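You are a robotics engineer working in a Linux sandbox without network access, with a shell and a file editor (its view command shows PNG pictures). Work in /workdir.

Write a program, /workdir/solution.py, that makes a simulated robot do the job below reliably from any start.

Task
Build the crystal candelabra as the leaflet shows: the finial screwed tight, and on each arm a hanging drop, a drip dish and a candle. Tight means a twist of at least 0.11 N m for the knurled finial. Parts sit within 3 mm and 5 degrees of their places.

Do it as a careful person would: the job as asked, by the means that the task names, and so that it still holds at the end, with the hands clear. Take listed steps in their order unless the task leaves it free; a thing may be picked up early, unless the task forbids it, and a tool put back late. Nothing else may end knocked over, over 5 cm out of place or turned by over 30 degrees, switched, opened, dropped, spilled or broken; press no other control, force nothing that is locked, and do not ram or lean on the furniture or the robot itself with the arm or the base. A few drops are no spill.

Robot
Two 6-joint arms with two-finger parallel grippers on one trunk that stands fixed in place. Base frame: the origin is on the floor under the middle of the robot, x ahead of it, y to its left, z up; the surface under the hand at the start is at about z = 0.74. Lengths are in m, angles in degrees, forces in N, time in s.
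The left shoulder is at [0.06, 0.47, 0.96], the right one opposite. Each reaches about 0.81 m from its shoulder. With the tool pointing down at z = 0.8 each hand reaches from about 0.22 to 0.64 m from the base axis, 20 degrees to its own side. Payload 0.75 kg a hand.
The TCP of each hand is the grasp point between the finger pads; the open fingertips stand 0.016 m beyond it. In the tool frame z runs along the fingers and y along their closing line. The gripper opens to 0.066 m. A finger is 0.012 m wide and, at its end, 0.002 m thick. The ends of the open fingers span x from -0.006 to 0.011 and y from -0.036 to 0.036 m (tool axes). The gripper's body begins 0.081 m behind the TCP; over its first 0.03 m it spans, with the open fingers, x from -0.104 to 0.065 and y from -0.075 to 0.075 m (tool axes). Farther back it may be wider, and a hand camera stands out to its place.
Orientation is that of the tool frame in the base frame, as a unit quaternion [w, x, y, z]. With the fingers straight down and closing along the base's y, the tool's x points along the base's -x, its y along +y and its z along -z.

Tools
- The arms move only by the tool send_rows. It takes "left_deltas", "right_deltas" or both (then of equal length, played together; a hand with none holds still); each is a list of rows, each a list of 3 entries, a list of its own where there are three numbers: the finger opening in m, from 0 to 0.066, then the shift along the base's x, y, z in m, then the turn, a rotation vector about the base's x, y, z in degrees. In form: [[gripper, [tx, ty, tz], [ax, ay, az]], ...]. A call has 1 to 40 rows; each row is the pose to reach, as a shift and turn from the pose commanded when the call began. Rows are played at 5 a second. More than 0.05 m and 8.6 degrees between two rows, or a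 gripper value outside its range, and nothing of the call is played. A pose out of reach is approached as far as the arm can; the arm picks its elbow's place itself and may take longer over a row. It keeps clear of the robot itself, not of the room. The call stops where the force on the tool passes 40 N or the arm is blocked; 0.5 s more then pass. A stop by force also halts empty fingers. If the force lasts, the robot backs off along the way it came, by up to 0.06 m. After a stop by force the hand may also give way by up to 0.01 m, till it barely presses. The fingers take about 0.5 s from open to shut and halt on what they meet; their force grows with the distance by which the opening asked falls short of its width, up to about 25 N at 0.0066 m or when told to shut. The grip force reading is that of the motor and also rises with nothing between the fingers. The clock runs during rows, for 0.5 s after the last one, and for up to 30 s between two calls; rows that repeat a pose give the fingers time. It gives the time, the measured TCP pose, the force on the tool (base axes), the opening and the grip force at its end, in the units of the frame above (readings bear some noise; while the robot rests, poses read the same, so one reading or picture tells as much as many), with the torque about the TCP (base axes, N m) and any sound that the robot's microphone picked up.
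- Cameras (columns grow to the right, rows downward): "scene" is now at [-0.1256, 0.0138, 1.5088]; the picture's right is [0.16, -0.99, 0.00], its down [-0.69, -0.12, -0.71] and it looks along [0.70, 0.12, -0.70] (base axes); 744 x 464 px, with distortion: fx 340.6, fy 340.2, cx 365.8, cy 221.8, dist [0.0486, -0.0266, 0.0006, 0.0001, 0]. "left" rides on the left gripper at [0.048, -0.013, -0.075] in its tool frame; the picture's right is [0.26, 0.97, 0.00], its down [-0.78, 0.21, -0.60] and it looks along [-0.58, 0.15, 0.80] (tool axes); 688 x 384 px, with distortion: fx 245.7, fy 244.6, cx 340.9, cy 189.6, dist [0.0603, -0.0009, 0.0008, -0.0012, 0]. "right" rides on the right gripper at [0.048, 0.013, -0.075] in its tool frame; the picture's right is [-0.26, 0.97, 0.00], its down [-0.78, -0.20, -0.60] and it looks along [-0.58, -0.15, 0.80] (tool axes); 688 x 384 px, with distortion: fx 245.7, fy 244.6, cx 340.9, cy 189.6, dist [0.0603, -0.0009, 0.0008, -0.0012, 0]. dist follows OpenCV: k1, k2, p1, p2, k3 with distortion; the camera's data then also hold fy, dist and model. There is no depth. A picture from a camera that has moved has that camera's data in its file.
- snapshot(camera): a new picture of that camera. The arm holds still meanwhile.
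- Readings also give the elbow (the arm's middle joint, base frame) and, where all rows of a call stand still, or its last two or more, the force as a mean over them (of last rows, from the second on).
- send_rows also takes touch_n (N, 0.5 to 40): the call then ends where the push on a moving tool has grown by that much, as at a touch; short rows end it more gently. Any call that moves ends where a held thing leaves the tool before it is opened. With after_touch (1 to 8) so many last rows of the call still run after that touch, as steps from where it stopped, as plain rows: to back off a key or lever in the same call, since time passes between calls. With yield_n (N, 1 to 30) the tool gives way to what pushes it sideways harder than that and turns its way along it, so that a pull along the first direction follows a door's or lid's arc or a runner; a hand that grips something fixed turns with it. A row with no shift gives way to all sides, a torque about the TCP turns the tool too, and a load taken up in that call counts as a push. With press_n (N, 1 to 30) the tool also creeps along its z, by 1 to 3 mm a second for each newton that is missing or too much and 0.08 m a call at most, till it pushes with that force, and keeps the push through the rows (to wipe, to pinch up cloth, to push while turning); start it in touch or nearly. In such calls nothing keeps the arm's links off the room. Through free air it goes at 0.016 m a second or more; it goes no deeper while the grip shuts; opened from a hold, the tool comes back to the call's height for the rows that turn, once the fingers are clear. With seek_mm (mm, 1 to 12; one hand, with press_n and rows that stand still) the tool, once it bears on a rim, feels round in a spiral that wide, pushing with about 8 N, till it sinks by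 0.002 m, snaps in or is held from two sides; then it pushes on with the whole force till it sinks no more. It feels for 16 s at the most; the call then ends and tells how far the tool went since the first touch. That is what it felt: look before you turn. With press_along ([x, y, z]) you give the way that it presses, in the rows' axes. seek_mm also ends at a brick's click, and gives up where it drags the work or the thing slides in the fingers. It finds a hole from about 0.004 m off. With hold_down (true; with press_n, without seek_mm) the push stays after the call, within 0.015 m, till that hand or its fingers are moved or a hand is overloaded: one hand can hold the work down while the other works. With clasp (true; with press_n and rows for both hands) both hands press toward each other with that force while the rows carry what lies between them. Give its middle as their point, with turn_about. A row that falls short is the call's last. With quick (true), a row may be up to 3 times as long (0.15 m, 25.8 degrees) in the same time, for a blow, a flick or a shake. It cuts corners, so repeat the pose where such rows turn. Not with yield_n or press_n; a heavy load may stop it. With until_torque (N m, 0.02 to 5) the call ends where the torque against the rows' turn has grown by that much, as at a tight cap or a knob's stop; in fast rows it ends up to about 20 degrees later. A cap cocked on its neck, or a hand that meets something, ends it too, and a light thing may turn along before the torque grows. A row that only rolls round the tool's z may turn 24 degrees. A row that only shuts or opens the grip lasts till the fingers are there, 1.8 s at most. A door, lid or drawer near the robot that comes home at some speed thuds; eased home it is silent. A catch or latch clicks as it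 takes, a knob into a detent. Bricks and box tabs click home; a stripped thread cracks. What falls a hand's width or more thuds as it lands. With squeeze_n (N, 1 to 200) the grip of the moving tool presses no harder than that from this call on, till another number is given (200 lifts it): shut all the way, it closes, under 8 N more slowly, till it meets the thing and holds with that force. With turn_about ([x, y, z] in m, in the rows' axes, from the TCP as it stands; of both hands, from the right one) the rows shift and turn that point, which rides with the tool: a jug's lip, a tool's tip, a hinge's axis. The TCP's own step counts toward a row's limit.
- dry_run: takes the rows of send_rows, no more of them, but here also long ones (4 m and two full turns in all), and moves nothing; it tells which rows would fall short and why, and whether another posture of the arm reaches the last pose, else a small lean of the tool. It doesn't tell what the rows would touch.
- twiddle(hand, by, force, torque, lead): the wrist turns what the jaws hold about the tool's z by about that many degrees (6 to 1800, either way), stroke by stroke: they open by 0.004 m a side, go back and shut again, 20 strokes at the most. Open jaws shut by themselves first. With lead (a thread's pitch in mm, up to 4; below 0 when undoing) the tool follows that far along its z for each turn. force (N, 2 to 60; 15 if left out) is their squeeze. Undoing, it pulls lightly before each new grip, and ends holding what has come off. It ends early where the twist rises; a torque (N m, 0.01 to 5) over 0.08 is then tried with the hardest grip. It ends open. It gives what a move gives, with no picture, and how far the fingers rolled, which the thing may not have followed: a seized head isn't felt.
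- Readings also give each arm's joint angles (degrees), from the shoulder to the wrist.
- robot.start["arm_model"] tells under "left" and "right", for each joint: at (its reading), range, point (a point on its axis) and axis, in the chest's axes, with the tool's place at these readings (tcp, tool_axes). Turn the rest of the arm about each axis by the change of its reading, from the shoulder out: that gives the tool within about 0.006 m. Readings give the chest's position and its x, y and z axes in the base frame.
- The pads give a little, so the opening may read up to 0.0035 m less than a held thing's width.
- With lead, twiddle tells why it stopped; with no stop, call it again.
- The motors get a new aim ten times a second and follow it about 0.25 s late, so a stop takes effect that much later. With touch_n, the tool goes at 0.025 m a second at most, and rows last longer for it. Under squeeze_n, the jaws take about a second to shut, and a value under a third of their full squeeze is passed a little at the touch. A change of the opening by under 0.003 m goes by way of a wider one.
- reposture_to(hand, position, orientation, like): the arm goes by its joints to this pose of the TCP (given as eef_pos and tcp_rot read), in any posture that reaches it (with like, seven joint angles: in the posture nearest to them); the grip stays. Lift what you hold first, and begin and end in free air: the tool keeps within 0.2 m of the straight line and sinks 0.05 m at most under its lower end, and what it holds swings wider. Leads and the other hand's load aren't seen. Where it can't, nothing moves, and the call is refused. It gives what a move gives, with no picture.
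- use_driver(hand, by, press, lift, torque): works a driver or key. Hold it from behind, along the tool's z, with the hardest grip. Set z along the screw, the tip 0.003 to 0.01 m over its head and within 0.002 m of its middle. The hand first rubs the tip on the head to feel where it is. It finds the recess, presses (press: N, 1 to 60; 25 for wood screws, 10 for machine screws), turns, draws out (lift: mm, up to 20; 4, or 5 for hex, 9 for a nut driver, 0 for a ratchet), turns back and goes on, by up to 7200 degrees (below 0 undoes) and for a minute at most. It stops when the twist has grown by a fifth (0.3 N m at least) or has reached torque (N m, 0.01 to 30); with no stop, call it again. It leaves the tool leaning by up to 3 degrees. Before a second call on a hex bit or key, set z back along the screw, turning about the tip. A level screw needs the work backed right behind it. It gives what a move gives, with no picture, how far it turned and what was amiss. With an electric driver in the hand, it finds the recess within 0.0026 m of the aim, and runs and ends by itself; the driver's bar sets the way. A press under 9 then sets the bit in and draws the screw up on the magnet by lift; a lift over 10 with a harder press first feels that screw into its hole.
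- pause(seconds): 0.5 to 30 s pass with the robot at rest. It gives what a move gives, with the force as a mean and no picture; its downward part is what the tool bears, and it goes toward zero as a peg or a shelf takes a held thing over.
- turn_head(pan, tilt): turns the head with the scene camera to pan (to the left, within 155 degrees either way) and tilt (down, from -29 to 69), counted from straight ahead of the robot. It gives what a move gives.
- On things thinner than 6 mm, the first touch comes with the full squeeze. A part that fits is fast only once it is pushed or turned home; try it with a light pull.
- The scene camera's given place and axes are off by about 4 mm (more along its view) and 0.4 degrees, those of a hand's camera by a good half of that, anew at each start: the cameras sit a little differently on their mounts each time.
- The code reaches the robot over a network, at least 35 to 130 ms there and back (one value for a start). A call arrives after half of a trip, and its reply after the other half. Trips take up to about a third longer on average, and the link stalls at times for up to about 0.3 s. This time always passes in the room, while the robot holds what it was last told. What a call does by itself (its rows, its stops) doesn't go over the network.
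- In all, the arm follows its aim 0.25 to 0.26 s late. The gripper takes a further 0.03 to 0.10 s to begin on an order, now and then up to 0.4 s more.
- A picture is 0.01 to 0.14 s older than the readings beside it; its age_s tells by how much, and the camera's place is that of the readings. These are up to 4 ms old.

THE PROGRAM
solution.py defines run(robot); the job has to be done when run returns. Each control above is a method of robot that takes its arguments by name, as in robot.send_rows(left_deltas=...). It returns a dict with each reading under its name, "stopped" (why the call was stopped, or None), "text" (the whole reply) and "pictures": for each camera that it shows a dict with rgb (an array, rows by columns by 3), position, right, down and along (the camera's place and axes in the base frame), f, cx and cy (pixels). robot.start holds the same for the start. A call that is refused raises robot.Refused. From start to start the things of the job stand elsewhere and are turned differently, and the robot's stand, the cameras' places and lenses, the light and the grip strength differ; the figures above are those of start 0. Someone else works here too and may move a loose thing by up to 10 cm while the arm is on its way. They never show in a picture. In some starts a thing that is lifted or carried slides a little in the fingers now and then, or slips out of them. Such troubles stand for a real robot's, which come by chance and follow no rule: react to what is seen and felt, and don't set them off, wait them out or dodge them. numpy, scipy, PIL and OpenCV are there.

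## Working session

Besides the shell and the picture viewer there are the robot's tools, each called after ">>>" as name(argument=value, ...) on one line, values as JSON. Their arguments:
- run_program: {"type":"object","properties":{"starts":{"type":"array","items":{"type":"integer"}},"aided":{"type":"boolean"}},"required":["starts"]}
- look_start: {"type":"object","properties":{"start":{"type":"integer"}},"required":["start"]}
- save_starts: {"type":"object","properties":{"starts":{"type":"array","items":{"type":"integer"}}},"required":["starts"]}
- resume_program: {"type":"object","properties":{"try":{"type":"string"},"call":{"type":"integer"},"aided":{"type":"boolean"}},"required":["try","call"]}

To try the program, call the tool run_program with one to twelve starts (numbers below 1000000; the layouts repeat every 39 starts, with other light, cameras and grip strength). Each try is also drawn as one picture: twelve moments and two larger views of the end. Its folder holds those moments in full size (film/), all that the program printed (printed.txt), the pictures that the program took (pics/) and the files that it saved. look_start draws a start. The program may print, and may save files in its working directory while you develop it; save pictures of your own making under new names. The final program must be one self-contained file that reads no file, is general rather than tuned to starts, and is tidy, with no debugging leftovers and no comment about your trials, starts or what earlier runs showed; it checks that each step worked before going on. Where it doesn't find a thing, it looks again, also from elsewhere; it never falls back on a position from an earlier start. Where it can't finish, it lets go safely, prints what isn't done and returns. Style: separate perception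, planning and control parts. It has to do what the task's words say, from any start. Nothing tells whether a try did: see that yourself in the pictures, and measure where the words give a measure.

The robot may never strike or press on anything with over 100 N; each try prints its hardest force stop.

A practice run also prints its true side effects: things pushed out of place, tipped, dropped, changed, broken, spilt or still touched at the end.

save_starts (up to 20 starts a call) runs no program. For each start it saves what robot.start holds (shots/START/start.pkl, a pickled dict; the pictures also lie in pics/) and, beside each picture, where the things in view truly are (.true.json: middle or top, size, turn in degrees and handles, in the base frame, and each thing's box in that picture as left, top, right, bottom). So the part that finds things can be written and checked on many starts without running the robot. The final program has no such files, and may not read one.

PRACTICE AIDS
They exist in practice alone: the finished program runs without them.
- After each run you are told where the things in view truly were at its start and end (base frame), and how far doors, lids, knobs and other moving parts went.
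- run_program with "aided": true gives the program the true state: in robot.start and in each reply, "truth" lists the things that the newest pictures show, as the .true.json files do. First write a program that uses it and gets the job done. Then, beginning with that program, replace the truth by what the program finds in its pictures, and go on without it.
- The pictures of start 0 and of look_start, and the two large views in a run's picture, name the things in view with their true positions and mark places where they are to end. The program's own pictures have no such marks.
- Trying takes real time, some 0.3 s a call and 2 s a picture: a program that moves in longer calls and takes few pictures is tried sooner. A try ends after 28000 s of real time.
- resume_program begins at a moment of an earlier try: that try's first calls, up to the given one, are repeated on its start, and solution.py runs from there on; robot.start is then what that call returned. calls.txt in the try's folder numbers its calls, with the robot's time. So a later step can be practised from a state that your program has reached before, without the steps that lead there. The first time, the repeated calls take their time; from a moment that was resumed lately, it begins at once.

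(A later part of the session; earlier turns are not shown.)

```bash
cd /workdir; cat src/00_head.py src/10_geometry.py src/20_models.py
```

```text
"""Builds the crystal candelabra with two arms, three cameras and 3-D models of the parts.

The file has four parts: shared geometry, perception, planning and control, and ends with the job itself.
Lengths are in metres and angles in degrees, except in the part drawings, which are in millimetres.
"""
import itertools
from dataclasses import dataclass, field, replace
from functools import cache, cached_property

import cv2
import numpy as np
from scipy import ndimage
from scipy.linalg import block_diag
from scipy.sparse.csgraph import dijkstra
from scipy.spatial.transform import Rotation

cv2.setNumThreads(1)


# ======================================================================================================================
# Geometry
# ======================================================================================================================

MM = 0.001
X, Y, Z = np.eye(3)


def unit(v):
    v = np.asarray(v, float)
    return v / np.maximum(np.linalg.norm(v, axis=-1, keepdims=True), 1e-12)


def length(v):
    return float(np.linalg.norm(v))


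def rotation(vector):
    """The matrix of a rotation vector in radians."""
    return cv2.Rodrigues(np.asarray(vector, float))[0]


def rotation_vector(matrix):
    return Rotation.from_matrix(matrix).as_rotvec()


def about(axis, degrees):
    return rotation(np.asarray(axis) * np.radians(degrees))


def pose(position=(0, 0, 0), turn=np.eye(3)):
    """A 4 x 4 frame, or an array of them."""
    frame = np.zeros(np.broadcast_shapes(np.shape(position)[:-1], np.shape(turn)[:-2]) + (4, 4))
    frame[..., :3, :3], frame[..., :3, 3], frame[..., 3, 3] = turn, position, 1
    return frame


def inverse(frame):
    back = np.swapaxes(frame[..., :3, :3], -1, -2)
    return pose(-(back @ frame[..., :3, 3:])[..., 0], back)


def apply(frame, points):
    """Points carried by a frame; an array of frames gives one set of points for each."""
    shift = frame[:3, 3] if frame.ndim == 2 else frame[..., None, :3, 3]
    return np.asarray(points) @ np.swapaxes(frame[..., :3, :3], -1, -2) + shift


def shifted(frame, shift):
    return pose(frame[..., :3, 3] + shift, frame[..., :3, :3])


def nudged(frame, step):
    """The frame moved by step[:3] and turned about its own origin by step[3:] (radians), both in the parent's axes."""
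    return pose(frame[:3, 3] + step[:3], rotation(step[3:]) @ frame[:3, :3])


def difference(frame, reference):
    """The step that nudges the reference onto the frame."""
    return np.r_[frame[:3, 3] - reference[:3, 3], rotation_vector(frame[:3, :3] @ reference[:3, :3].T)]


def turned_about(frame, turn, point):
    return pose(point + turn @ (frame[:3, 3] - point), turn @ frame[:3, :3])


def angle_between(a, b):
    return float(np.degrees(np.arccos(np.clip(unit(a) @ unit(b), -1, 1))))


def aligning(a, b):
    """The smallest rotation that takes direction a to direction b."""
    axis = np.cross(a, b)
    if length(axis) < 1e-9:
        axis = np.cross(a, X if abs(unit(a)[0]) < 0.9 else Y)
    return about(unit(axis), angle_between(a, b))


def heading(v):
    return float(np.degrees(np.arctan2(v[1], v[0])))


def wrapped(degrees, period=360):
    return (degrees + period / 2) % period - period / 2


def skew(v):
    return np.array([[0, -v[2], v[1]], [v[2], 0, -v[0]], [-v[1], v[0], 0]])


class Mesh:
    """Triangles with outward normals and their edges, from pieces of (vertices in mm, faces, material)."""

    def __init__(self, *pieces):
        starts = np.cumsum([0] + [len(piece[0]) for piece in pieces])
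        self.vertices = np.vstack([piece[0] for piece in pieces]) * MM
        self.faces = np.vstack([piece[1] + start for piece, start in zip(pieces, starts)])
        self.material = np.concatenate([np.full(len(piece[1]), piece[2]) for piece in pieces])
        corners = self.vertices[self.faces]
        self.normals = unit(np.cross(corners[:, 1] - corners[:, 0], corners[:, 2] - corners[:, 0]))
        self.offsets = (self.normals * corners[:, 0]).sum(1)
        sides = np.sort(self.faces[:, [0, 1, 1, 2, 2, 0]].reshape(-1, 2), axis=1)
        order = np.lexsort(sides.T)
        shared = np.flatnonzero((sides[order[1:]] == sides[order[:-1]]).all(1))
        self.edges = sides[order[shared]]
        self.beside = np.c_[order[shared], order[shared + 1]] // 3
        self.sharp = (self.normals[self.beside[:, 0]] * self.normals[self.beside[:, 1]]).sum(1) < 0.5
        self.middle = (self.vertices.min(0) + self.vertices.max(0)) / 2
        self.radius = np.linalg.norm(self.vertices - self.middle, axis=1).max()


def skin(rings, material):
    """A surface over closed rings of points; the rings run anticlockwise about the way from one to the next."""
    rings = np.asarray(rings, float)
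    count, size = rings.shape[:2]
    index = np.arange(count * size).reshape(count, size)
    a, b = index[:-1], np.roll(index[:-1], -1, axis=1)
    c, d = np.roll(index[1:], -1, axis=1), index[1:]
    faces = np.r_[np.stack([a, b, c], -1).reshape(-1, 3), np.stack([a, c, d], -1).reshape(-1, 3)]
    return rings.reshape(-1, 3), faces, material


def lathe(profile, material, at=(0, 0, 0), sides=24):
    """A body turned about z; the profile of (radius, z) goes up the outside."""
    turns = np.linspace(0, 2 * np.pi, sides, endpoint=False)
    grow = 2 / (1 + np.cos(np.pi / sides))
    rings = [np.c_[grow * max(r, 0.01) * np.cos(turns), grow * max(r, 0.01) * np.sin(turns), np.full(sides, z)]
             for r, z in profile]
    return skin(np.array(rings) + at, material)


def slab(profile, material, at=(0, 0, 0), turn=0):
    """Like a lathe with a rectangular section; the profile holds (half length, half width, z)."""
    rings = [[(a, b, z), (-a, b, z), (-a, -b, z), (a, -b, z)] for a, b, z in np.maximum(profile, [0.01, 0.01, -1e3])]
    return skin((np.array(rings) + at) @ about(Z, turn).T, material)


def box(xs, ys, zs, material):
    a, b = (xs[1] - xs[0]) / 2, (ys[1] - ys[0]) / 2
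    return slab([(0, 0, zs[0]), (a, b, zs[0]), (a, b, zs[1]), (0, 0, zs[1])], material, (np.mean(xs), np.mean(ys), 0))


def tube(path, radius, material, sides=10):
    """A round tube along a path of (x, z) points."""
    middle = np.insert(np.asarray(path, float), 1, 0, axis=1)
    across = np.cross(Y, unit(np.gradient(middle, axis=0)))
    turns = np.linspace(0, 2 * np.pi, sides, endpoint=False)[:, None]
    radius = radius * 2 / (1 + np.cos(np.pi / sides))
    return skin([p + radius * (np.cos(turns) * n + np.sin(turns) * Y) for p, n in zip(middle, across)], material)


# ======================================================================================================================
# Models of the parts
# ======================================================================================================================

TABLE = 0.74
BOARD_TOP, BOARD_HALF = TABLE + 0.014, np.array([0.12, 0.16])
FOOT = 0.08  # the radius of the stand's marble foot
BRASS, PINK, BLUE, OAK, CREAM, MARBLE, GLASS, SHADE = range(8)
PAD = np.array([0.0035, 0, 0.008])  # where a gripped spot lies in the tool frame
WIDE_OPEN = 0.066


@dataclass
class Grasp:
    frame: np.ndarray  # the tool in the part's frame
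    width: float
    cost: float = 0.0
    axis: np.ndarray = None  # the way in which the gripped stretch runs, in the part's frame
    handicap: float = 0.0  # a further cost for putting the part in, where it may twist in the fingers

    @property
    def opening(self):
        return min(self.width + 0.018, WIDE_OPEN)


def grasps_at(spot, width, leans, cost=0.0, axis=Z, turns=(0,), pad=PAD, handicap=0.0):
    """Grasps across a stretch of a part; a lean of 0 comes down its axis and a turn of 0 closes along y."""
    found = []
    for lean, turn, roll in itertools.product(leans, turns, (0, 180)):
        tool = aligning(Z, axis) @ about(Z, turn) @ about(Y, 180 - lean) @ about(Z, roll)
        found.append(Grasp(pose(np.array(spot) * MM - tool @ pad, tool), width * MM, cost, unit(axis), handicap))
    return found


@dataclass(eq=False)
class Kind:
    name: str
    mesh: Mesh
    round: bool = True
    count: int = 1
    lying: float = 90  # the tilt of a round part that has fallen over
    holds: list = field(default_factory=list)

    @property
    def material(self):
        return self.mesh.material[0]

    @cached_property
    def grasps(self):
        """The holds in which only the pads touch the part."""
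        def gap(grasp, opening, back):
            spheres = hand_spheres(opening)
            return (self.distance(apply(grasp.frame, spheres[:, :3] - back * Z)) - spheres[:, 3]).min()
        return [grasp for grasp in self.holds if gap(grasp, grasp.width, 0) > -0.0025
                and min(gap(grasp, grasp.opening, back) for back in (0, 0.012, 0.025, 0.04)) > 0.002]

    @cached_property
    def costs(self):
        return np.array([grasp.cost for grasp in self.grasps])

    @cached_property
    def partners(self):
        """For each two grasps, whether they are likely to leave each other room in a hand-over."""
        frames = np.array([grasp.frame for grasp in self.grasps])
        ways, pads = frames[:, :3, 2], apply(frames, PAD[None])[:, 0]
        if self.round:
            leans = np.arccos(np.clip(ways[:, 2], -1, 1))
            facing = np.cos(leans[:, None] + leans)
        else:
            facing = ways @ ways.T
        apart = np.linalg.norm(pads[:, None] - pads, axis=-1)
        return facing < np.where(apart > 0.018, 0.1, -0.45)

    @cached_property
    def core(self):
        """Points just inside the part, where it has its main colour."""
        points, materials, normals = self.surface
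        points = (points - 0.0015 * normals)[materials == self.material]
        points = points[np.unique(np.floor(points / 0.008), axis=0, return_index=True)[1]]
        return points[::1 + len(points) // 90]

    @cached_property
    def resting_turns(self):
        """Ways in which the part may lie about."""
        if not self.round:
            return Rotation.random(2500, random_state=0).as_matrix()
        tilts = turns_about(0, np.array([0, 15, 30, 180] if self.lying == 180 else [0, self.lying, 180]))
        headings = turns_about(2, np.arange(0, 360, 20))
        return (headings[:, None, None] @ tilts[:, None] @ headings[::3]).reshape(-1, 3, 3)

    @property
    def wobble(self):
        """How much a search may turn the part about the room's axes, in radians."""
        return [0.15] * 3 if not self.round or self.lying == 180 else [0, 0, 0.25]

    @cached_property
    def surface(self):
        """Points strewn densely over the surface, with the material and the normal at each."""
        corners = self.mesh.vertices[self.mesh.faces]
        area = np.linalg.norm(np.cross(corners[:, 1] - corners[:, 0], corners[:, 2] - corners[:, 0]), axis=1) / 2
        random = np.random.default_rng(0)
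        faces = random.choice(len(area), int(2.5 * area.sum() / self.cell ** 2), p=area / area.sum())
        points = np.einsum("nk,nki->ni", random.dirichlet(np.ones(3), len(faces)), corners[faces])
        return points, self.mesh.material[faces], self.mesh.normals[faces]

    @property
    def cell(self):
        return 0.0015 if self.mesh.radius < 0.1 else 0.003

    @cached_property
    def shell(self):
        """A few surface points that stand for the part where it moves."""
        points = self.surface[0]
        return points[np.unique(np.floor(points / 0.011), axis=0, return_index=True)[1]]

    @cached_property
    def distances(self):
        points = self.surface[0]
        corner = points.min(0) - 0.012
        cells = tuple(np.rint((points - corner) / self.cell).astype(int).T)
        nearest = np.full(np.rint((points.max(0) + 0.012 - corner) / self.cell).astype(int) + 1, -1, np.int32)
        nearest[cells] = np.arange(len(points))
        hits = nearest[tuple(ndimage.distance_transform_edt(nearest < 0, return_distances=False, return_indices=True))]
        centres = np.moveaxis(np.indices(nearest.shape, np.float32), 0, -1) * self.cell + corner.astype(np.float32)
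        gap = np.linalg.norm(centres - points.astype(np.float32)[hits], axis=-1)
        return corner, np.where(ndimage.binary_fill_holes(nearest >= 0) & (nearest < 0), -gap, gap)

    def distance(self, points):
        """The distance from the part to points in its frame; an underestimate far away."""
        corner, grid = self.distances
        place = (points - corner) / self.cell
        inside = np.clip(place, 0, np.array(grid.shape) - 1)
        near = grid[tuple(np.moveaxis(np.rint(inside).astype(int), -1, 0))]
        beyond = np.linalg.norm(place - inside, axis=-1) * self.cell
        return np.where(beyond > 0, np.hypot(near, beyond), near)


def fork():
    outline = [(81, -10), (138.2, -10), (138.2, -2.7), (121.7, -2.7), (121.7, 2.7), (138.2, 2.7), (138.2, 10), (81, 10)]
    vertices, faces, _ = skin([[(x, y, z) for x, y in outline] for z in (17.4, 20.3)], BRASS)
    lid = np.array([(0, 1, 2), (0, 2, 3), (0, 3, 4), (0, 4, 7), (4, 5, 6), (4, 6, 7)])
    return vertices, np.r_[faces, lid[:, ::-1], lid + 8], BRASS


def board(*blocks):
    return Mesh(box((-120, 120), (-160, 160), (0, 14), BLUE),
                *[box((x - half, x + half), (y - half, y + half), (13, top), OAK) for x, y, half, top in blocks])


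LEANS = range(0, 181, 15)
SIDEWAYS = range(30, 151, 15)
ALL_ROUND = range(0, 360, 30)

STAND = Kind("stand", Mesh(
    lathe([(0, 0), (80, 0), (80, 22.7), (74.9, 26.2), (0, 26.2)], MARBLE, sides=48),
    lathe([(33.4, 25), (33.4, 29.9), (10.9, 47.3), (8.9, 54.9), (15.6, 67), (9, 79.8), (12.2, 85.7), (33.7, 90.8),
           (39.8, 97.1), (39.8, 119), (0, 119)], BRASS, sides=36),
    lathe([(3.7, 118), (3.7, 235), (0, 235)], BRASS, sides=12),
    *[slab([(7.1, 4, 118.5), (7.1, 4, 119.05), (0, 0, 119.05)], SHADE, (26, 0, 0), turn) for turn in (0, 120, 240)]),
    round=False, holds=grasps_at((0, 0, 55), 27, range(55, 81, 5), turns=range(0, 360, 15), pad=PAD - 0.004 * Z)
    + grasps_at((0, 0, 67), 31, range(55, 81, 5), turns=range(0, 360, 15), pad=PAD - 0.004 * Z))
COLUMN = Kind("column", Mesh(
    lathe([(4.6, 0), (12.8, 0), (13.8, 5.1), (9, 14.8), (9.2, 31.5), (16.5, 57.6), (16.5, 71.1), (9.4, 92), (11.9, 105),
           (4.6, 105), (4.6, 0)], PINK)),
    holds=grasps_at((0, 0, 64), 33, LEANS) + grasps_at((0, 0, 23), 18, range(60, 121, 15), 1.0))
FINIAL = Kind("finial", Mesh(
    lathe([(0, 0), (13.2, 0), (13.2, 15.8), (7.8, 19.8), (0, 19.8)], BRASS),
    lathe([(7.8, 19.8), (14, 30), (11, 39), (0, 50)], GLASS, sides=12)),
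    holds=grasps_at((0, 0, 9.5), 26.4, [0], pad=0.007 * Z) + grasps_at((0, 0, 9.5), 26.4, LEANS[1:])
    + grasps_at((0, 0, 30), 27, SIDEWAYS, 2.0))
ARM = Kind("arm", Mesh(
    box((-7.1, 7.1), (-3.3, 3.3), (-19, 0), BRASS),
    box((-6.7, 6.7), (-5.8, 5.8), (0, 19), BRASS),
    tube([(0, 18), (0.3, 34.2), (5.5, 42.1), (18.6, 44.1), (29.7, 41), (35.5, 33.2), (40.7, -1.9), (45.5, -8.8),
          (53.3, -12.5), (68, -12.4), (76.1, -7.5), (80, 0.1), (80.2, 24.6)], 4.8, BRASS),
    lathe([(0, 23.6), (6, 23.6), (19, 32.8), (19, 35.5), (14.5, 35.5), (13.5, 61.4), (11.2, 61.4), (11.2, 39.3),
           (0, 39.3)], BRASS, (80.2, 0, 0)),
    fork()), round=False, count=3,
    holds=grasps_at((80.2, 0, 48), 28, range(0, 136, 15), 0.3, turns=(90, 270))
    + grasps_at((80.2, 0, 48), 28, range(0, 136, 15), 0.3, turns=(60, 120, 240, 300), handicap=1.6)
    + grasps_at((80.2, 0, 48), 28, range(0, 136, 15), 0.5, turns=(0, 30, 150, 180, 210, 330), handicap=5)
    + grasps_at((37, 0, 24), 9.6, range(0, 136, 15), 1.0, axis=(-0.15, 0, 1), turns=ALL_ROUND, handicap=5)
    + grasps_at((14, 0, 44), 9.6, range(0, 91, 15), 1.0, turns=(0, 180), handicap=6)
    + grasps_at((0, 0, 12), 11.6, range(0, 136, 15), 0.6, turns=(0, 90, 180, 270), handicap=1))
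DROP = Kind("drop", Mesh(
    lathe([(0, 65.1), (2.1, 65.1), (7.4, 66.9), (7.4, 78), (5.6, 80), (0, 80)], BRASS, sides=16),
    lathe([(1.4, 47), (1.4, 66)], BRASS, sides=10),
    lathe([(0, 0), (9, 14), (9, 30), (3, 48), (0, 48)], GLASS, sides=12)), count=3,
    holds=grasps_at((0, 0, 73), 14.8, range(0, 136, 15), pad=PAD + 0.002 * Z) + grasps_at((0, 0, 24), 18, range(60, 181, 15), 1.0))
DISH = Kind("dish", Mesh(
    lathe([(14.8, 0), (19, 0), (26.8, 5.1), (27.5, 14), (25.5, 14), (24.4, 7.8), (14.8, 2.8), (14.8, 0)], PINK, sides=32)),
    count=3, lying=180, holds=grasps_at((0, 0, 10), 54.5, LEANS))
CANDLE = Kind("candle", Mesh(lathe([(0, 0), (10.8, 0), (9.2, 112.9), (3, 121.9), (0, 121.9)], CREAM)), count=3,
              holds=grasps_at((0, 0, 95), 19, range(0, 121, 15), 0.3) + grasps_at((0, 0, 60), 20, SIDEWAYS)
              + grasps_at((0, 0, 25), 21, range(60, 181, 15), 0.5))
ARM_BOARD = Kind("arm board", board(*[(-30, y, 13.9, 48.7) for y in (-100, 0, 100)]), round=False)
CANDLE_BOARD = Kind("candle board", board(*[(x, -110, 15.9, 48.7) for x in (-80, 0, 80)],
                                          *[(x, 100, 17.2, 34.7) for x in (-80, 0, 80)]), round=False)

PARTS = (COLUMN, FINIAL, ARM, DROP, DISH, CANDLE)
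HOLDERS = {ARM: [pose((-0.03, y, 0.0487), about(Y, 3)) for y in (-0.1, 0, 0.1)],
           DROP: [pose((x, -0.11, 0.014)) for x in (-0.08, 0, 0.08)],
           CANDLE: [pose((x, 0.1, 0.014)) for x in (-0.08, 0, 0.08)]}

# Where the parts belong: column, finial and arms in the stand's frame, the others in their arm's.
SOCKETS = [pose(turn=about(Z, turn)) @ pose((0.026, 0, 0.1174)) for turn in (0, 120, 240)]
SEATS = {COLUMN: pose((0, 0, 0.119)), FINIAL: pose((0, 0, 0.224)), DROP: pose((0.125, 0, -0.045)),
         DISH: pose((0.0802, 0, 0.0355)), CANDLE: pose((0.0802, 0, 0.0393))}
# Offsets from the seat: where the part first meets its counterpart, and where its straight way in ends.
WAYS_IN = {kind: np.array(way) * MM for kind, way in {
    COLUMN: [(0, 0, 116), (0, 0, 0)], FINIAL: [(0, 0, 11), (0, 0, 7.6)], ARM: [(0, 0, 19.8), (0, 0, 0)],
    DROP: [(14.6, 0, 9), (0, 0, 9)], DISH: [(0, 0, 25.9), (0, 0, 0)], CANDLE: [(0, 0, 22.1), (0, 0, 0)]}.items()}
WAITING = 0.017  # how far before its counterpart a part is held for a last look
THREAD, PITCH = 0.0076, 0.00125  # how far the finial goes down its thread, in all and per turn
TIPS = {kind: np.zeros(3) for kind in PARTS} | {ARM: -0.019 * Z, DROP: 0.058 * Z}  # what meets the counterpart first


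def short_of(kind, distance):
    """The offset from the seat at which a part is that far from meeting its counterpart."""
    first, last = WAYS_IN[kind]
    return first + distance * unit(first - last)


# ======================================================================================================================
# Model of the robot
# ======================================================================================================================

SIDES = ("left", "right")
JOINT_LOW = np.array([-120, -100, 17, -170, 22, -170])
JOINT_HIGH = np.array([120, 66, 160, 170, 115, 170])
UPPER_ARM, FOREARM, HAND = np.array([0.06, 0, 0.3]), 0.3, 0.2
STRETCHED = 17  # the elbow reads about 11 degrees when the arm is straight
FINGER_TIP = 0.0143
STIFFNESS = np.array([155, 320, 230, 80, 50, 15])  # of the joints, in N m per radian
PAD_STIFFNESS = 11  # of a gripped part against twisting, in N m per radian


def shoulder(side):
    return np.array([0.06, 0.47 if side == "left" else -0.47, 0.96])


def handedness(side):
    return -1 if side == "left" else 1


def turns_about(axis, degrees):
    """Rotation matrices about axis 0, 1 or 2 for an array of angles."""
    c, s = np.cos(np.radians(degrees)), np.sin(np.radians(degrees))
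    i, j = (axis + 1) % 3, (axis + 2) % 3
    matrix = np.zeros(np.shape(degrees) + (3, 3))
    matrix[..., axis, axis] = 1
    matrix[..., i, i], matrix[..., i, j], matrix[..., j, i], matrix[..., j, j] = c, -s, s, c
    return matrix


def linkage(side, joints):
    """The tool frames and the elbows for an array of six joint angles each."""
    q = np.moveaxis(np.asarray(joints, float), -1, 0)
    sign = handedness(side)
    upper = turns_about(2, sign * q[0]) @ turns_about(1, q[1])
    lower = upper @ turns_about(1, q[2] - 90)
    tool = lower @ turns_about(0, sign * q[3]) @ turns_about(1, q[4]) @ turns_about(0, sign * q[5]) @ turns_about(1, 90)
    elbow = shoulder(side) + upper @ UPPER_ARM
    return pose(elbow + FOREARM * lower[..., 0] + HAND * tool[..., 2], tool), elbow


def forward(side, joints):
    return linkage(side, joints)[0]


def joints_for(side, tools):
    """The joint angles for an array of tool frames, and by how many degrees they keep within their limits."""
    wrist = tools[..., :3, 3] - HAND * tools[..., :3, 2] - shoulder(side)
    upper, crook = length(UPPER_ARM), np.degrees(np.arctan2(UPPER_ARM[0], UPPER_ARM[2]))
    reach = np.linalg.norm(wrist, axis=-1)
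    arc = lambda cosine: np.degrees(np.arccos(np.clip(cosine, -1, 1)))
    swing = np.degrees(np.arctan2(wrist[..., 1], wrist[..., 0]))
    lift = arc(wrist[..., 2] / reach) - arc((upper ** 2 + reach ** 2 - FOREARM ** 2) / (2 * upper * reach)) - crook
    bend = 180 + crook - arc((upper ** 2 + FOREARM ** 2 - reach ** 2) / (2 * upper * FOREARM))
    rest = np.swapaxes(turns_about(2, swing) @ turns_about(1, lift + bend - 90), -1, -2) @ tools[..., :3, :3]
    twist = np.degrees(np.arctan2(rest[..., 1, 2], -rest[..., 2, 2]))
    roll = np.degrees(np.arctan2(rest[..., 0, 1], -rest[..., 0, 0]))
    sign = handedness(side)
    joints = np.stack([sign * swing, lift, bend, sign * twist, arc(rest[..., 0, 2]), sign * roll], -1)
    return joints, joint_room(joints)


def joint_room(joints):
    return np.minimum(joints - JOINT_LOW, JOINT_HIGH - joints).min(-1)


def levers(side, joints, point):
    """How a point of the tool moves for a radian of each joint: 6 x 3."""
    points = apply(forward(side, joints + np.r_[np.zeros((1, 6)), 0.01 * np.eye(6)]), point[None])[:, 0]
    return (points[1:] - points[0]) / np.radians(0.01)


def strain(side, joints, point, force):
    """By how many degrees the joints must be led on for a point of the tool to push with this force."""
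    return np.degrees(levers(side, joints, point) @ force / STIFFNESS)


def finger_section(z):
    """The least and greatest x and y of a finger at the tool's z; y counts outward from the jaw's opening."""
    back = np.minimum((FINGER_TIP - z) / 0.07, 1)
    return tuple(MM * (tip + back * (root - tip)) for tip, root in ((-1, -25), (9, 23), (0, 6.5), (2, 31)))


def finger_spheres():
    spheres = []
    for z in np.array([13.5, 9, 3, -4, -12, -21, -32, -45, -60]) * MM:
        x0, x1, y0, y1 = finger_section(z)
        radius = (y1 - y0) / 2
        spheres += [(x, y0 + radius, z, radius + 0.02 * (FINGER_TIP - z)) for x in np.linspace(x0 + radius, x1 - radius, 3)]
    return np.array(spheres)


FINGER = finger_spheres()
HOUSING = MM * np.array([(x, y, -94, 25) for x in (-11, 11) for y in (-56, -28, 0, 28, 56)]
                        + [(48, -10, -86, 20), (48, 10, -86, 20), (-48, 0, -122, 25), (-87, 0, -117, 37),
                           (0, 0, -135, 36), (0, 0, -168, 36), (0, 0, -200, 38)])


def hand_spheres(opening):
    """Spheres (x, y, z, radius) that cover the gripper, in the tool frame; the fingers' come first."""
    finger = FINGER + [0, opening / 2, 0, 0]
    return np.r_[finger, finger * [1, -1, 1, 1], HOUSING]
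```

```bash
cd /workdir; cat src/32_world.py src/40_finding.py
```

```text
# ======================================================================================================================
# Perception: one estimate of the arms' errors, the cameras' mounts and the places of all things
# ======================================================================================================================


def spread_of(shift, turn):
    """A 6 x 6 covariance from standard deviations in mm and degrees, each one value or three."""
    return np.diag(np.r_[np.broadcast_to(shift, 3) * MM, np.radians(np.broadcast_to(turn, 3))] ** 2)


def turned_spread(spread, turn):
    both = np.kron(np.eye(2), turn)
    return both @ spread @ both.T


def lever(offset):
    """Carries a small shift and turn to a point at that offset."""
    return np.block([[np.eye(3), -skew(offset)], [np.zeros((3, 3)), np.eye(3)]])


@dataclass(eq=False)
class Body:
    """A thing or a camera, placed on its parent: another body, a limb, or the room if None."""
    kind: Kind
    local: np.ndarray
    parent: object = None
    slots: slice = None
    misses: int = 0  # pictures in a row that should have shown it there and did not

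    @property
    def frame(self):
        return self.local if self.parent is None else self.parent.frame @ self.local

    @property
    def middle(self):
        return apply(self.frame, self.kind.mesh.middle)

    @property
    def root(self):
        return self.parent.root if isinstance(self.parent, Body) else self.parent or self

    def correct(self, error):
        self.local = nudged(self.local, error)

    def motion(self, point, size):
        """How the estimate's errors shift and turn this body, taken at a point: a 6 x size matrix."""
        rows = np.zeros((6, size)) if self.parent is None else self.parent.motion(point, size)
        axes = np.eye(3) if self.parent is None else self.parent.frame[:3, :3]
        rows[:, self.slots] = lever(point - self.frame[:3, 3]) @ np.kron(np.eye(2), axes)
        return rows


class Limb:
    """An arm as it truly stands: its readings, the joints' zero errors, its base's shift and a little play."""
    PLAY = spread_of(0.5, 0.15)
    SPREAD = block_diag(np.diag(np.radians([1.0, 0.4, 0.5, 3.2, 1.8, 1.5]) ** 2), 0.005 ** 2 * np.eye(3), PLAY)

    def __init__(self, side, joints, opening):
        self.side, self.joints, self.opening = side, joints, opening
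        self.zeros, self.base, self.play, self.slots = np.zeros(6), np.zeros(3), np.zeros(6), None

    @property
    def frame(self):
        return nudged(self.linkage(self.joints)[0], self.play)

    def linkage(self, joints):
        tools, elbows = linkage(self.side, joints + self.zeros)
        return shifted(tools, self.base), elbows + self.base

    def joints_for(self, tools):
        """The readings at which the tool is truly at these frames, and their room to the limits."""
        joints = joints_for(self.side, pose(tools[..., :3, 3] - self.base - self.play[:3],
                                            rotation(-self.play[3:]) @ tools[..., :3, :3]))[0]
        return joints - self.zeros, np.minimum(joint_room(joints - self.zeros), joints[..., 2] - STRETCHED)

    def spheres(self, joints, opening):
        """The centres and radii of spheres over gripper and forearm, for an array of postures."""
        tools, elbows = self.linkage(joints)
        hand = hand_spheres(opening)
        centres = apply(tools, hand[:, :3])
        forearm = centres[..., -1:, :] + (elbows[..., None, :] - centres[..., -1:, :]) * np.linspace(0.13, 1, 7)[:, None]
        return np.concatenate([centres, forearm], axis=-2), np.r_[hand[:, 3], [0.04] * 7]

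    def correct(self, error):
        self.zeros, self.base, self.play = self.zeros + np.degrees(error[:6]), self.base + error[6:9], self.play + error[9:]

    def motion(self, point, size):
        tools = self.linkage(self.joints + np.r_[np.zeros((1, 6)), 0.01 * np.eye(6)])[0]
        by_joint = np.array([difference(tool, tools[0]) for tool in tools[1:]]).T / np.radians(0.01)
        rows = np.zeros((6, size))
        rows[:, self.slots] = lever(point - tools[0, :3, 3]) @ np.c_[by_joint, np.eye(6)[:, :3], np.eye(6)]
        return rows


def finger_mesh(opening, margin=0.0):
    """Both fingers in the tool frame; with a margin, also their knuckles."""
    def section(z):
        x0, x1, y0, y1 = np.array(finger_section(z * MM)) / MM + np.array([-1, 1, -0.4, 1]) * margin
        return [(x1, y1, z), (x0, y0 + 0.45 * (y1 - y0), z), (x0, y0, z), (x1, y0, z)]
    pieces = [skin([section(-55), section(14.2 + margin), np.mean(section(14.2 + margin), axis=0) + np.zeros((4, 3))], SHADE)]
    if margin:
        pieces.append(box((-20, 26), (4, 35), (-70, -35), SHADE))
    pieces = [(vertices + [0, opening / MM / 2, 0], faces, material) for vertices, faces, material in pieces]
    return Mesh(*pieces, *[(vertices * [1, -1, 1], faces[:, ::-1], material) for vertices, faces, material in pieces])


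class World:
    """A Kalman filter over limbs, cameras and things, fed with model fits in pictures."""

    def __init__(self, postures):
        self.covariance = np.zeros((0, 0))
        self.nodes, self.bodies, self.cameras = [], [], {}
        self.limbs = {side: self.enrol(Limb(side, *postures[side]), Limb.SPREAD) for side in SIDES}

    def enrol(self, node, spread):
        node.slots = slice(len(self.covariance), len(self.covariance) + len(spread))
        self.covariance = block_diag(self.covariance, spread)
        self.nodes.append(node)
        return node

    def mount_camera(self, name, local):
        spread = spread_of(4.5, 0.45) if name == "scene" else spread_of(2.0, 0.25)
        self.cameras[name] = self.enrol(Body(None, local, self.limbs.get(name)), spread)

    def add(self, kind, frame, spread):
        self.bodies.append(self.enrol(Body(kind, frame), spread))
        return self.bodies[-1]

    def remove(self, body):
        for child in [other for other in self.bodies if other.parent is body]:
            self.attach(child, None)
        self.bodies.remove(body)

    def all(self, *kinds):
        return [body for body in self.bodies if body.kind in kinds]

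    def missing(self, kind):
        return kind.count - len(self.all(kind))

    def crowded(self, kind, frame):
        """Whether a part at this frame would be inside another part or the table."""
        points = apply(frame, kind.core)
        return points[:, 2].min() < TABLE - 0.005 or any(
            (body.kind.distance(apply(inverse(body.frame), points)) < 0.002).mean() > 0.15 for body in self.all(STAND, *PARTS))

    def floor(self, points):
        """The height of table or board under each point."""
        on_board = [(np.abs(apply(inverse(board.frame), points)[..., :2]) < BOARD_HALF).all(-1)
                    for board in self.all(ARM_BOARD, CANDLE_BOARD)]
        return np.where(np.any(on_board, axis=0), BOARD_TOP, TABLE)

    def on_the_table(self, points):
        """Whether points are surely over the table: within the reach of both boards, front to back and side to side."""
        corners = np.array([apply(board.frame, board.kind.mesh.vertices)[:, :2] for board in self.all(ARM_BOARD, CANDLE_BOARD)])
        low, high = corners.min(1), corners.max(1)
        return ((points[..., :2] > (low[:, 0].max(), low[:, 1].min())) & (points[..., :2] < (high[:, 0].min(), high[:, 1].max()))).all(-1)

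    def near_the_work(self, points):
        corners = np.concatenate([apply(body.frame, body.kind.mesh.vertices) for body in self.all(STAND, ARM_BOARD, CANDLE_BOARD)])
        return ((points > corners.min(0) - 0.24) & (points < corners.max(0) + 0.24)).all(-1)

    def relative_motion(self, node, reference, point):
        size = len(self.covariance)
        return node.motion(point, size) - (0 if reference is None else reference.motion(point, size))

    def doubt(self, body, reference, point):
        """The standard deviation of a point of the body, as seen from the reference, along its worst direction."""
        rows = self.relative_motion(body, reference, point)[:3]
        return np.sqrt(np.linalg.eigvalsh(rows @ self.covariance @ rows.T)[-1])

    def fuse(self, rows, information, pull, floor):
        shared = self.covariance @ rows.T
        gain = shared @ np.linalg.inv(np.eye(len(rows)) + information @ (rows @ shared + floor))
        error = gain @ pull
        self.covariance -= gain @ information @ shared.T
        self.covariance = (self.covariance + self.covariance.T) / 2
        for node in self.nodes:
            node.correct(error[node.slots])

    def loosen(self, body, spread):
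        """The body may have moved on its parent by that much, in the room's axes and about its middle."""
        axes = np.eye(3) if body.parent is None else body.parent.frame[:3, :3]
        carry = lever(body.frame[:3, 3] - body.middle)
        self.covariance[body.slots, body.slots] += turned_spread(carry @ spread @ carry.T, axes.T)

    @staticmethod
    def slip(body, limb, shift, turn):
        """The spread of a slip in the fingers, given in the tool's axes at the pads, as loosen takes it."""
        carry = lever(body.middle - apply(limb.frame, PAD))
        return carry @ turned_spread(spread_of(shift, turn), limb.frame[:3, :3]) @ carry.T

    def grip(self, limb, body, grasp):
        """The shutting fingers have drawn the gripped stretch into their middle plane, and now carry the body."""
        self.attach(body, limb)
        self.loosen(body, self.slip(body, limb, [0.6, 2.5, 0.6], [3, 1.5, 2.5]))
        spot, closing = apply(body.frame @ grasp.frame, PAD), limb.frame[:3, 1]
        axis = body.frame[:3, :3] @ grasp.axis
        rows = block_diag(closing, np.cross(axis, closing)) @ self.relative_motion(body, limb, spot)
        information = np.diag([0.0004 ** -2, 0.02 ** -2])
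        self.fuse(rows, information, information @ [closing @ (limb.frame[:3, 3] - spot), -closing @ axis], 0)

    def pin(self, body, reference, frame, spread):
        """Takes it as known that the body is at this frame, within a spread in the frame's axes, on the reference."""
        if body.kind.round:
            frame = pose(frame[:3, 3], aligning(body.frame[:3, 2], frame[:3, 2]) @ body.frame[:3, :3])
        information = np.linalg.inv(turned_spread(spread, frame[:3, :3]))
        rows = self.relative_motion(body, reference, body.frame[:3, 3])
        self.fuse(rows, information, information @ difference(frame, body.frame), 0)

    def attach(self, body, parent):
        """From now on the body moves with this parent."""
        frame, base = body.frame, np.eye(4) if parent is None else parent.frame
        change = np.eye(len(self.covariance))
        change[body.slots] = np.kron(np.eye(2), base[:3, :3].T) @ self.relative_motion(body, parent, frame[:3, 3])
        self.covariance = change @ self.covariance @ change.T
        body.parent, body.local = parent, inverse(base) @ frame

    def set_postures(self, postures):
        """New readings; what was known of an arm's play fades with the way that it has gone."""
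        for side, (joints, opening) in postures.items():
            limb = self.limbs[side]
            kept = np.exp(-np.abs(joints - limb.joints).max() / 30)
            play = slice(limb.slots.stop - 6, limb.slots.stop)
            self.covariance[play] *= kept
            self.covariance[:, play] *= kept
            self.covariance[play, play] += (1 - kept ** 2) * Limb.PLAY
            limb.joints, limb.opening, limb.play = joints, opening, kept * limb.play

    def postures(self):
        return {side: (limb.joints, limb.opening) for side, limb in self.limbs.items()}

    def view(self, picture, without=()):
        """The picture with the camera and the things where they are now believed to have been."""
        camera = self.cameras[picture.camera]
        solids = [(body, body.kind.mesh, body.frame) for body in self.bodies if body not in without]
        balls, frame = [], camera.local
        for side, (joints, opening) in picture.postures.items():
            limb = self.limbs[side]
            tool = limb.frame if np.array_equal(joints, limb.joints) else limb.linkage(joints)[0]
            if camera.parent is limb:
                frame = tool @ camera.local
                solids.append((limb, finger_mesh(opening, 1.2), tool))
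            else:
                balls.append(np.c_[limb.spheres(joints, opening)])
        return View(picture, frame, solids, np.concatenate(balls))

    def measure(self, view, body, slack=np.zeros((6, 6))):
        """Fits a body that may have moved by the slack, and learns from a sound fit. Returns the fit and whether it was."""
        camera = self.cameras[view.picture.camera]
        view.frame, view.to_camera = camera.frame, inverse(camera.frame)
        sight = body.middle - view.frame[:3, 3]
        floor = turned_spread(spread_of(length(sight) * np.array([0.8, 0.8, 2.5]), 0.012 / body.kind.mesh.radius),
                              aligning(Z, sight))
        rows = self.relative_motion(body, camera, body.middle)
        spread = rows @ self.covariance @ rows.T + 4 * floor
        fit = fit_model(body.kind, body.frame, spread + slack, [view], body)
        sound = (fit is not None and fit.support > 0.45 and fit.colour > 0.55 and fit.surprise < 30
                 and fit.points * fit.support > min(4 * fit.doubt, 40))
        if sound:
            if fit.step @ fit.information @ np.linalg.solve(np.eye(6) + spread @ fit.information, fit.step) > 12:
                self.loosen(body, slack)
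            self.fuse(rows, fit.information, fit.pull, floor + np.diag((0.03 * fit.step) ** 2))
            view.screens[body] = view.facets(body.kind.mesh, body.frame)
        return fit, sound

    def observe(self, picture, slacks={}):
        """Learns from a fresh picture: from the things that show most first, and from those with a slack last."""
        view, seen = self.view(picture), {}
        shown = {body: len(view.outline(body.kind.mesh, body.frame, body, 1)) for body in self.bodies if body in view.screens
                 and (picture.camera == "scene" or length(body.middle - view.frame[:3, 3]) - body.kind.mesh.radius < 0.35)}
        for body in sorted(shown, key=lambda body: (body in slacks, -shown[body])):
            fit, sound = self.measure(view, body, slacks.get(body, np.zeros((6, 6))))
            if not sound and body in slacks:
                fit, sound = self.measure(view, body, 12 * slacks[body])
            if sound:
                body.misses, seen[body] = 0, fit
            elif fit is not None and fit.points > 25 and fit.support * fit.colour < 0.3:
                body.misses += 1
        return seen

    def observe_fingers(self, picture):
        """The fingers' outline tells where the camera sits on its hand."""
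        camera = self.cameras[picture.camera]
        fingers = Kind("fingers", finger_mesh(camera.parent.opening), round=False)
        knuckles = [(None, Mesh(box((-20, 26), (-80, 80), (-70, -33), SHADE)), camera.parent.frame)]
        rows = self.relative_motion(camera.parent, camera, apply(camera.parent.frame, fingers.mesh.middle))
        floor = spread_of(0.4, 0.2)
        fit = fit_model(fingers, camera.parent.frame, rows @ self.covariance @ rows.T + floor,
                        [View(picture, camera.frame, knuckles)], fingers)
        if fit is not None and fit.support > 0.35:
            self.fuse(rows, fit.information, fit.pull, floor)
        return fit


# ======================================================================================================================
# Perception: finding things
# ======================================================================================================================

LAYERS = TABLE + CELL * np.arange(0.5, 42)


def find_boards(view):
    """The two blue boards, as (kind, frame); the one with more blocks in the right places is the candle board."""
    warmth = view.picture.warmth
    blue = ramp(np.percentile(warmth, 1) - warmth, -0.2, -0.1)
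    plan = view.from_above(blue, BOARD_TOP) > 0.5
    count, labels, stats, _ = cv2.connectedComponentsWithStats(ndimage.binary_opening(plan, iterations=2).astype(np.uint8))
    frames = []
    for label in 1 + np.argsort(-stats[1:, cv2.CC_STAT_AREA])[:2]:
        corners = cv2.boxPoints(cv2.minAreaRect(np.argwhere(labels == label).astype(np.float32))) * CELL + PLAN_CORNER
        short, long = sorted([corners[1] - corners[0], corners[2] - corners[1]], key=length)
        if abs(length(short) - 0.24) < 0.05 and abs(length(long) - 0.32) < 0.06:
            frames.append(pose((*corners.mean(0), TABLE), about(Z, wrapped(heading(long), 180) - 90)))
    if len(frames) < 2:
        return []
    blocks = np.array([holder[:3, 3] + 0.015 * Z for kind in (DROP, CANDLE) for holder in HOLDERS[kind]])
    frames.sort(key=lambda frame: sample(blue, view.pixels(apply(frame, blocks))[None]).mean())
    return list(zip((CANDLE_BOARD, ARM_BOARD), frames))


def find_stand(view):
    """The place on the table where the stand's outline matches best."""
    steps = np.array(list(itertools.product(*[np.arange(-0.05, 0.05, 0.004)] * 2, [0])))
    options = []
    for x, y in itertools.product(np.arange(0.3, 0.71, 0.1), np.arange(-0.4, 0.51, 0.1)):
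        line = view.outline(STAND.mesh, pose((x, y, TABLE)))
        if len(line) > 30:
            places = steps + (x, y, TABLE)
            scores = view.likeness(line, view.pixels(places[:, None] + line.points)) / len(line)
            options.append((scores.max(), places[scores.argmax()]))
    return pose(max(options, key=lambda option: option[0])[1])


def socket_turn(views, stand):
    """By how much the stand must be turned for its sockets to lie on the dark spots of the hub, and how dark they are."""
    turns = np.arange(-60, 60, 2.0)
    spots = np.concatenate([apply(socket, np.outer([-0.003, 0, 0.003], X)) for socket in SOCKETS])
    points = apply(stand.frame @ pose(turn=turns_about(2, turns)), spots)
    darkness = np.zeros(len(turns))
    for view in views:
        pixels = view.pixels(points)
        depths = apply(view.to_camera, points)[..., 2]
        seen = view.picture.shows(pixels) & ~view.hidden(pixels.reshape(-1, 2), depths.ravel(), np.zeros((0, 3, 3)),
                                                         stand).reshape(depths.shape)
        if seen.mean() > 0.5:
            light = sample(view.picture.lab[..., 0], pixels)
            darkness += (seen * (1 - light / np.median(light[seen]))).mean(1)
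    return turns[darkness.argmax()], darkness.max()


def arms_turn(view, stand, arms):
    """By how much the stand must be turned for the arms on it to match the picture."""
    def score(turn):
        frames = [stand.frame @ pose(turn=about(Z, turn)) @ arm.local for arm in arms]
        lines = [view.outline(ARM.mesh, frame, arm) for frame, arm in zip(frames, arms)]
        return sum(view.likeness(line, line.pixels[None])[0] for line in lines if len(line))
    half = 60 if len(arms) == 3 else 180
    return max(np.arange(-half, half, 2.0), key=score)


class Search:
    """Finds loose parts: colours in several pictures vote for cells over the table, and edges decide on the poses."""

    def __init__(self, world, pictures):
        self.world, self.views = world, [world.view(picture) for picture in pictures]
        self.free = [view.picture.valid.astype(np.uint8) for view in self.views]
        for view, free in zip(self.views, self.free):
            pixels = np.moveaxis(np.indices(free.shape)[::-1], 0, -1)
            free[(pixels - view.picture.centre) / view.picture.focal @ view.frame[2, :2] > -view.frame[2, 2]] = 0
            for screen in view.screens.values():
                self.explain(free, *screen)
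            for ball in view.balls[view.balls[:, 2] > 0.02]:
                cv2.circle(free, view.picture.project(ball[:3]).astype(int).tolist(),
                           int(view.picture.focal[0] * ball[3] / ball[2]), 0, -1)

    @staticmethod
    def explain(free, facets, materials):
        """Takes the pixels of a known thing out of the vote; parts may lie on the boards."""
        for corners in np.rint(np.clip(facets[materials != BLUE, :, :2], -3e4, 3e4)).astype(np.int32):
            cv2.fillConvexPoly(free, corners, 0)

    def votes(self, material):
        """For each cell, from -1 to 1, how well the pictures agree that it holds an unknown thing of this material."""
        total = np.zeros((len(LAYERS),) + PLAN_SHAPE + (2,), np.float32)
        for view, free in zip(self.views, self.free):
            cue = view.picture.likely(material)
            image = np.dstack([2 * cue - 1, np.ones_like(cue)]) * cv2.erode(free, np.ones((3, 3), np.uint8))[..., None]
            for layer, height in zip(total, LAYERS):
                layer += view.from_above(image, height)
        return total[..., 0] / (total[..., 1] + 1.2)

    def spots(self, votes, most=8):
        """The middles of the densest clusters of votes."""
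        cells = np.pad(np.maximum(votes - 0.15, 0), [(0, -size % 3) for size in votes.shape])
        density = ndimage.gaussian_filter(cells.reshape(-1, 3, cells.shape[1] // 3, 3, cells.shape[2] // 3, 3).mean((1, 3, 5)), 0.7)
        peaks = np.argwhere((density == ndimage.maximum_filter(density, 3)) & (density > 0.012))
        peaks = peaks[np.argsort(-density[tuple(peaks.T)])]
        places = np.roll(3 * peaks + 1, -1, axis=1) * CELL + (*PLAN_CORNER, LAYERS[0])
        return places[self.world.near_the_work(places)][:most]

    def proposals(self, kind):
        """Poses that put the part's body into the votes, the best first."""
        votes = self.votes(kind.material)
        spots, core, random = self.spots(votes), kind.core, np.random.default_rng(0)
        if not len(spots):
            return []

        def score(frames):
            points = apply(frames, core)
            cells = np.rint((points - (*PLAN_CORNER, LAYERS[0])) / CELL).astype(int)
            cells = np.clip(np.roll(cells, 1, axis=-1), 0, np.array(votes.shape) - 1)
            return np.where(points[..., 2] < TABLE - 0.002, -1, votes[tuple(np.moveaxis(cells, -1, 0))]).mean(-1)

        def rested(frames):
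            """Round parts come to lie on what is under them."""
            points = apply(frames, kind.shell)
            return shifted(frames, np.multiply.outer((self.world.floor(points) - points[..., 2]).max(-1), Z)) if kind.round else frames

        turns = kind.resting_turns
        thickest = core[(np.linalg.norm(core - core[:, None], axis=-1) < 0.016).sum(1).argmax()]
        frames = rested(pose(spots[:, None] - turns @ thickest, turns).reshape(-1, 4, 4))
        frames = distinct(kind, frames[np.argsort(-score(frames))[:400]], 0.012, 40)
        for size in np.geomspace(1, 0.2, 10):
            steps = random.normal(size=(len(frames), 30, 6)) * size * np.r_[[0.005] * 3, kind.wobble]
            steps[:, 0] = 0
            spins = Rotation.from_rotvec(steps[..., 3:].reshape(-1, 3)).as_matrix().reshape(len(frames), -1, 3, 3)
            turns = spins @ frames[:, None, :3, :3]
            middles = apply(frames, kind.mesh.middle[None])
            trials = rested(pose(middles + steps[..., :3] - turns @ kind.mesh.middle, turns))
            frames = trials[np.arange(len(frames)), score(trials).argmax(1)]
        scores = score(frames)
        order = np.argsort(-scores)
        return list(distinct(kind, frames[order[scores[order] > -0.15]], 0.012, 10))

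    def verdict(self, kind, guess, spread):
        """The fit from this guess in the nearest views, and its merit from 0 to 1."""
        middle = apply(guess, kind.mesh.middle)
        views = [view for view in self.views if view.picture.shows(view.pixels(middle))]
        fit = fit_model(kind, guess, spread, sorted(views, key=lambda view: length(view.frame[:3, 3] - middle))[:5])
        if fit is None:
            return 0, None
        points = apply(fit.frame, kind.shell)
        afloat = ramp(abs((points[:, 2] - self.world.floor(points)).min()), 0.003, 0.008)
        odd = afloat + kind.round * (fit.frame[2, 2] < -0.7)
        return fit.support * fit.colour ** 0.7 * fit.points / (fit.points + 5) * 0.85 ** odd, fit

    def accept(self, kind, fit):
        body = self.world.add(kind, fit.frame, spread_of(0.01, 0.01))
        self.world.loosen(body, spread_of(2.5, 0.06 / kind.mesh.radius) + 4 * np.linalg.inv(
            fit.information + np.linalg.inv(spread_of(5, 5))))
        for view, free in zip(self.views, self.free):
            if view.may_show(kind.mesh, fit.frame):
                view.screens[body] = view.facets(kind.mesh, fit.frame)
                self.explain(free, *view.screens[body])

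    def in_holders(self, kind):
        for board in self.world.all(ARM_BOARD if kind is ARM else CANDLE_BOARD):
            for holder in HOLDERS[kind]:
                merit, fit = self.verdict(kind, board.frame @ holder, spread_of([2, 2, 1], 2))
                if merit > 0.4 and self.world.missing(kind) and not self.world.crowded(kind, fit.frame):
                    self.accept(kind, fit)

    def anywhere(self, kind, enough):
        """Takes the fits that explain the most edges first, and tries again with what is left."""
        wanted = None
        while 0 < self.world.missing(kind) != wanted:
            wanted = self.world.missing(kind)
            verdicts = [self.verdict(kind, guess, spread_of(2.5, 0.15 / kind.mesh.radius)) for guess in self.proposals(kind)]
            for _, fit in sorted([((merit - 0.4) * fit.points ** 0.3, fit) for merit, fit in verdicts if merit > enough],
                                 key=lambda verdict: -verdict[0]):
                if self.world.missing(kind) and not self.world.crowded(kind, fit.frame):
                    self.accept(kind, fit)

    def unexplained(self):
        """Spots that have the colour of a missing part."""
        materials = {kind.material for kind in PARTS if self.world.missing(kind)}
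        return [spot for material in sorted(materials) for spot in self.spots(self.votes(material), 3)]

    def run(self, enough):
        for kind in HOLDERS:
            if self.world.missing(kind):
                self.in_holders(kind)
        for kind in (ARM, COLUMN, DISH, FINIAL, DROP, CANDLE):
            self.anywhere(kind, enough)


def distinct(kind, frames, apart, most):
    """The frames, without those that put the part much where an earlier one does."""
    marks = apply(frames, kind.mesh.middle + kind.mesh.radius * (np.array([Z, -Z]) if kind.round else np.r_[np.eye(3), [-X]]))
    chosen, free = [], np.ones(len(frames), bool)
    while free.any() and len(chosen) < most:
        chosen.append(free.argmax())
        free &= np.linalg.norm(marks - marks[chosen[-1]], axis=-1).max(1) > apart
    return frames[chosen]
```

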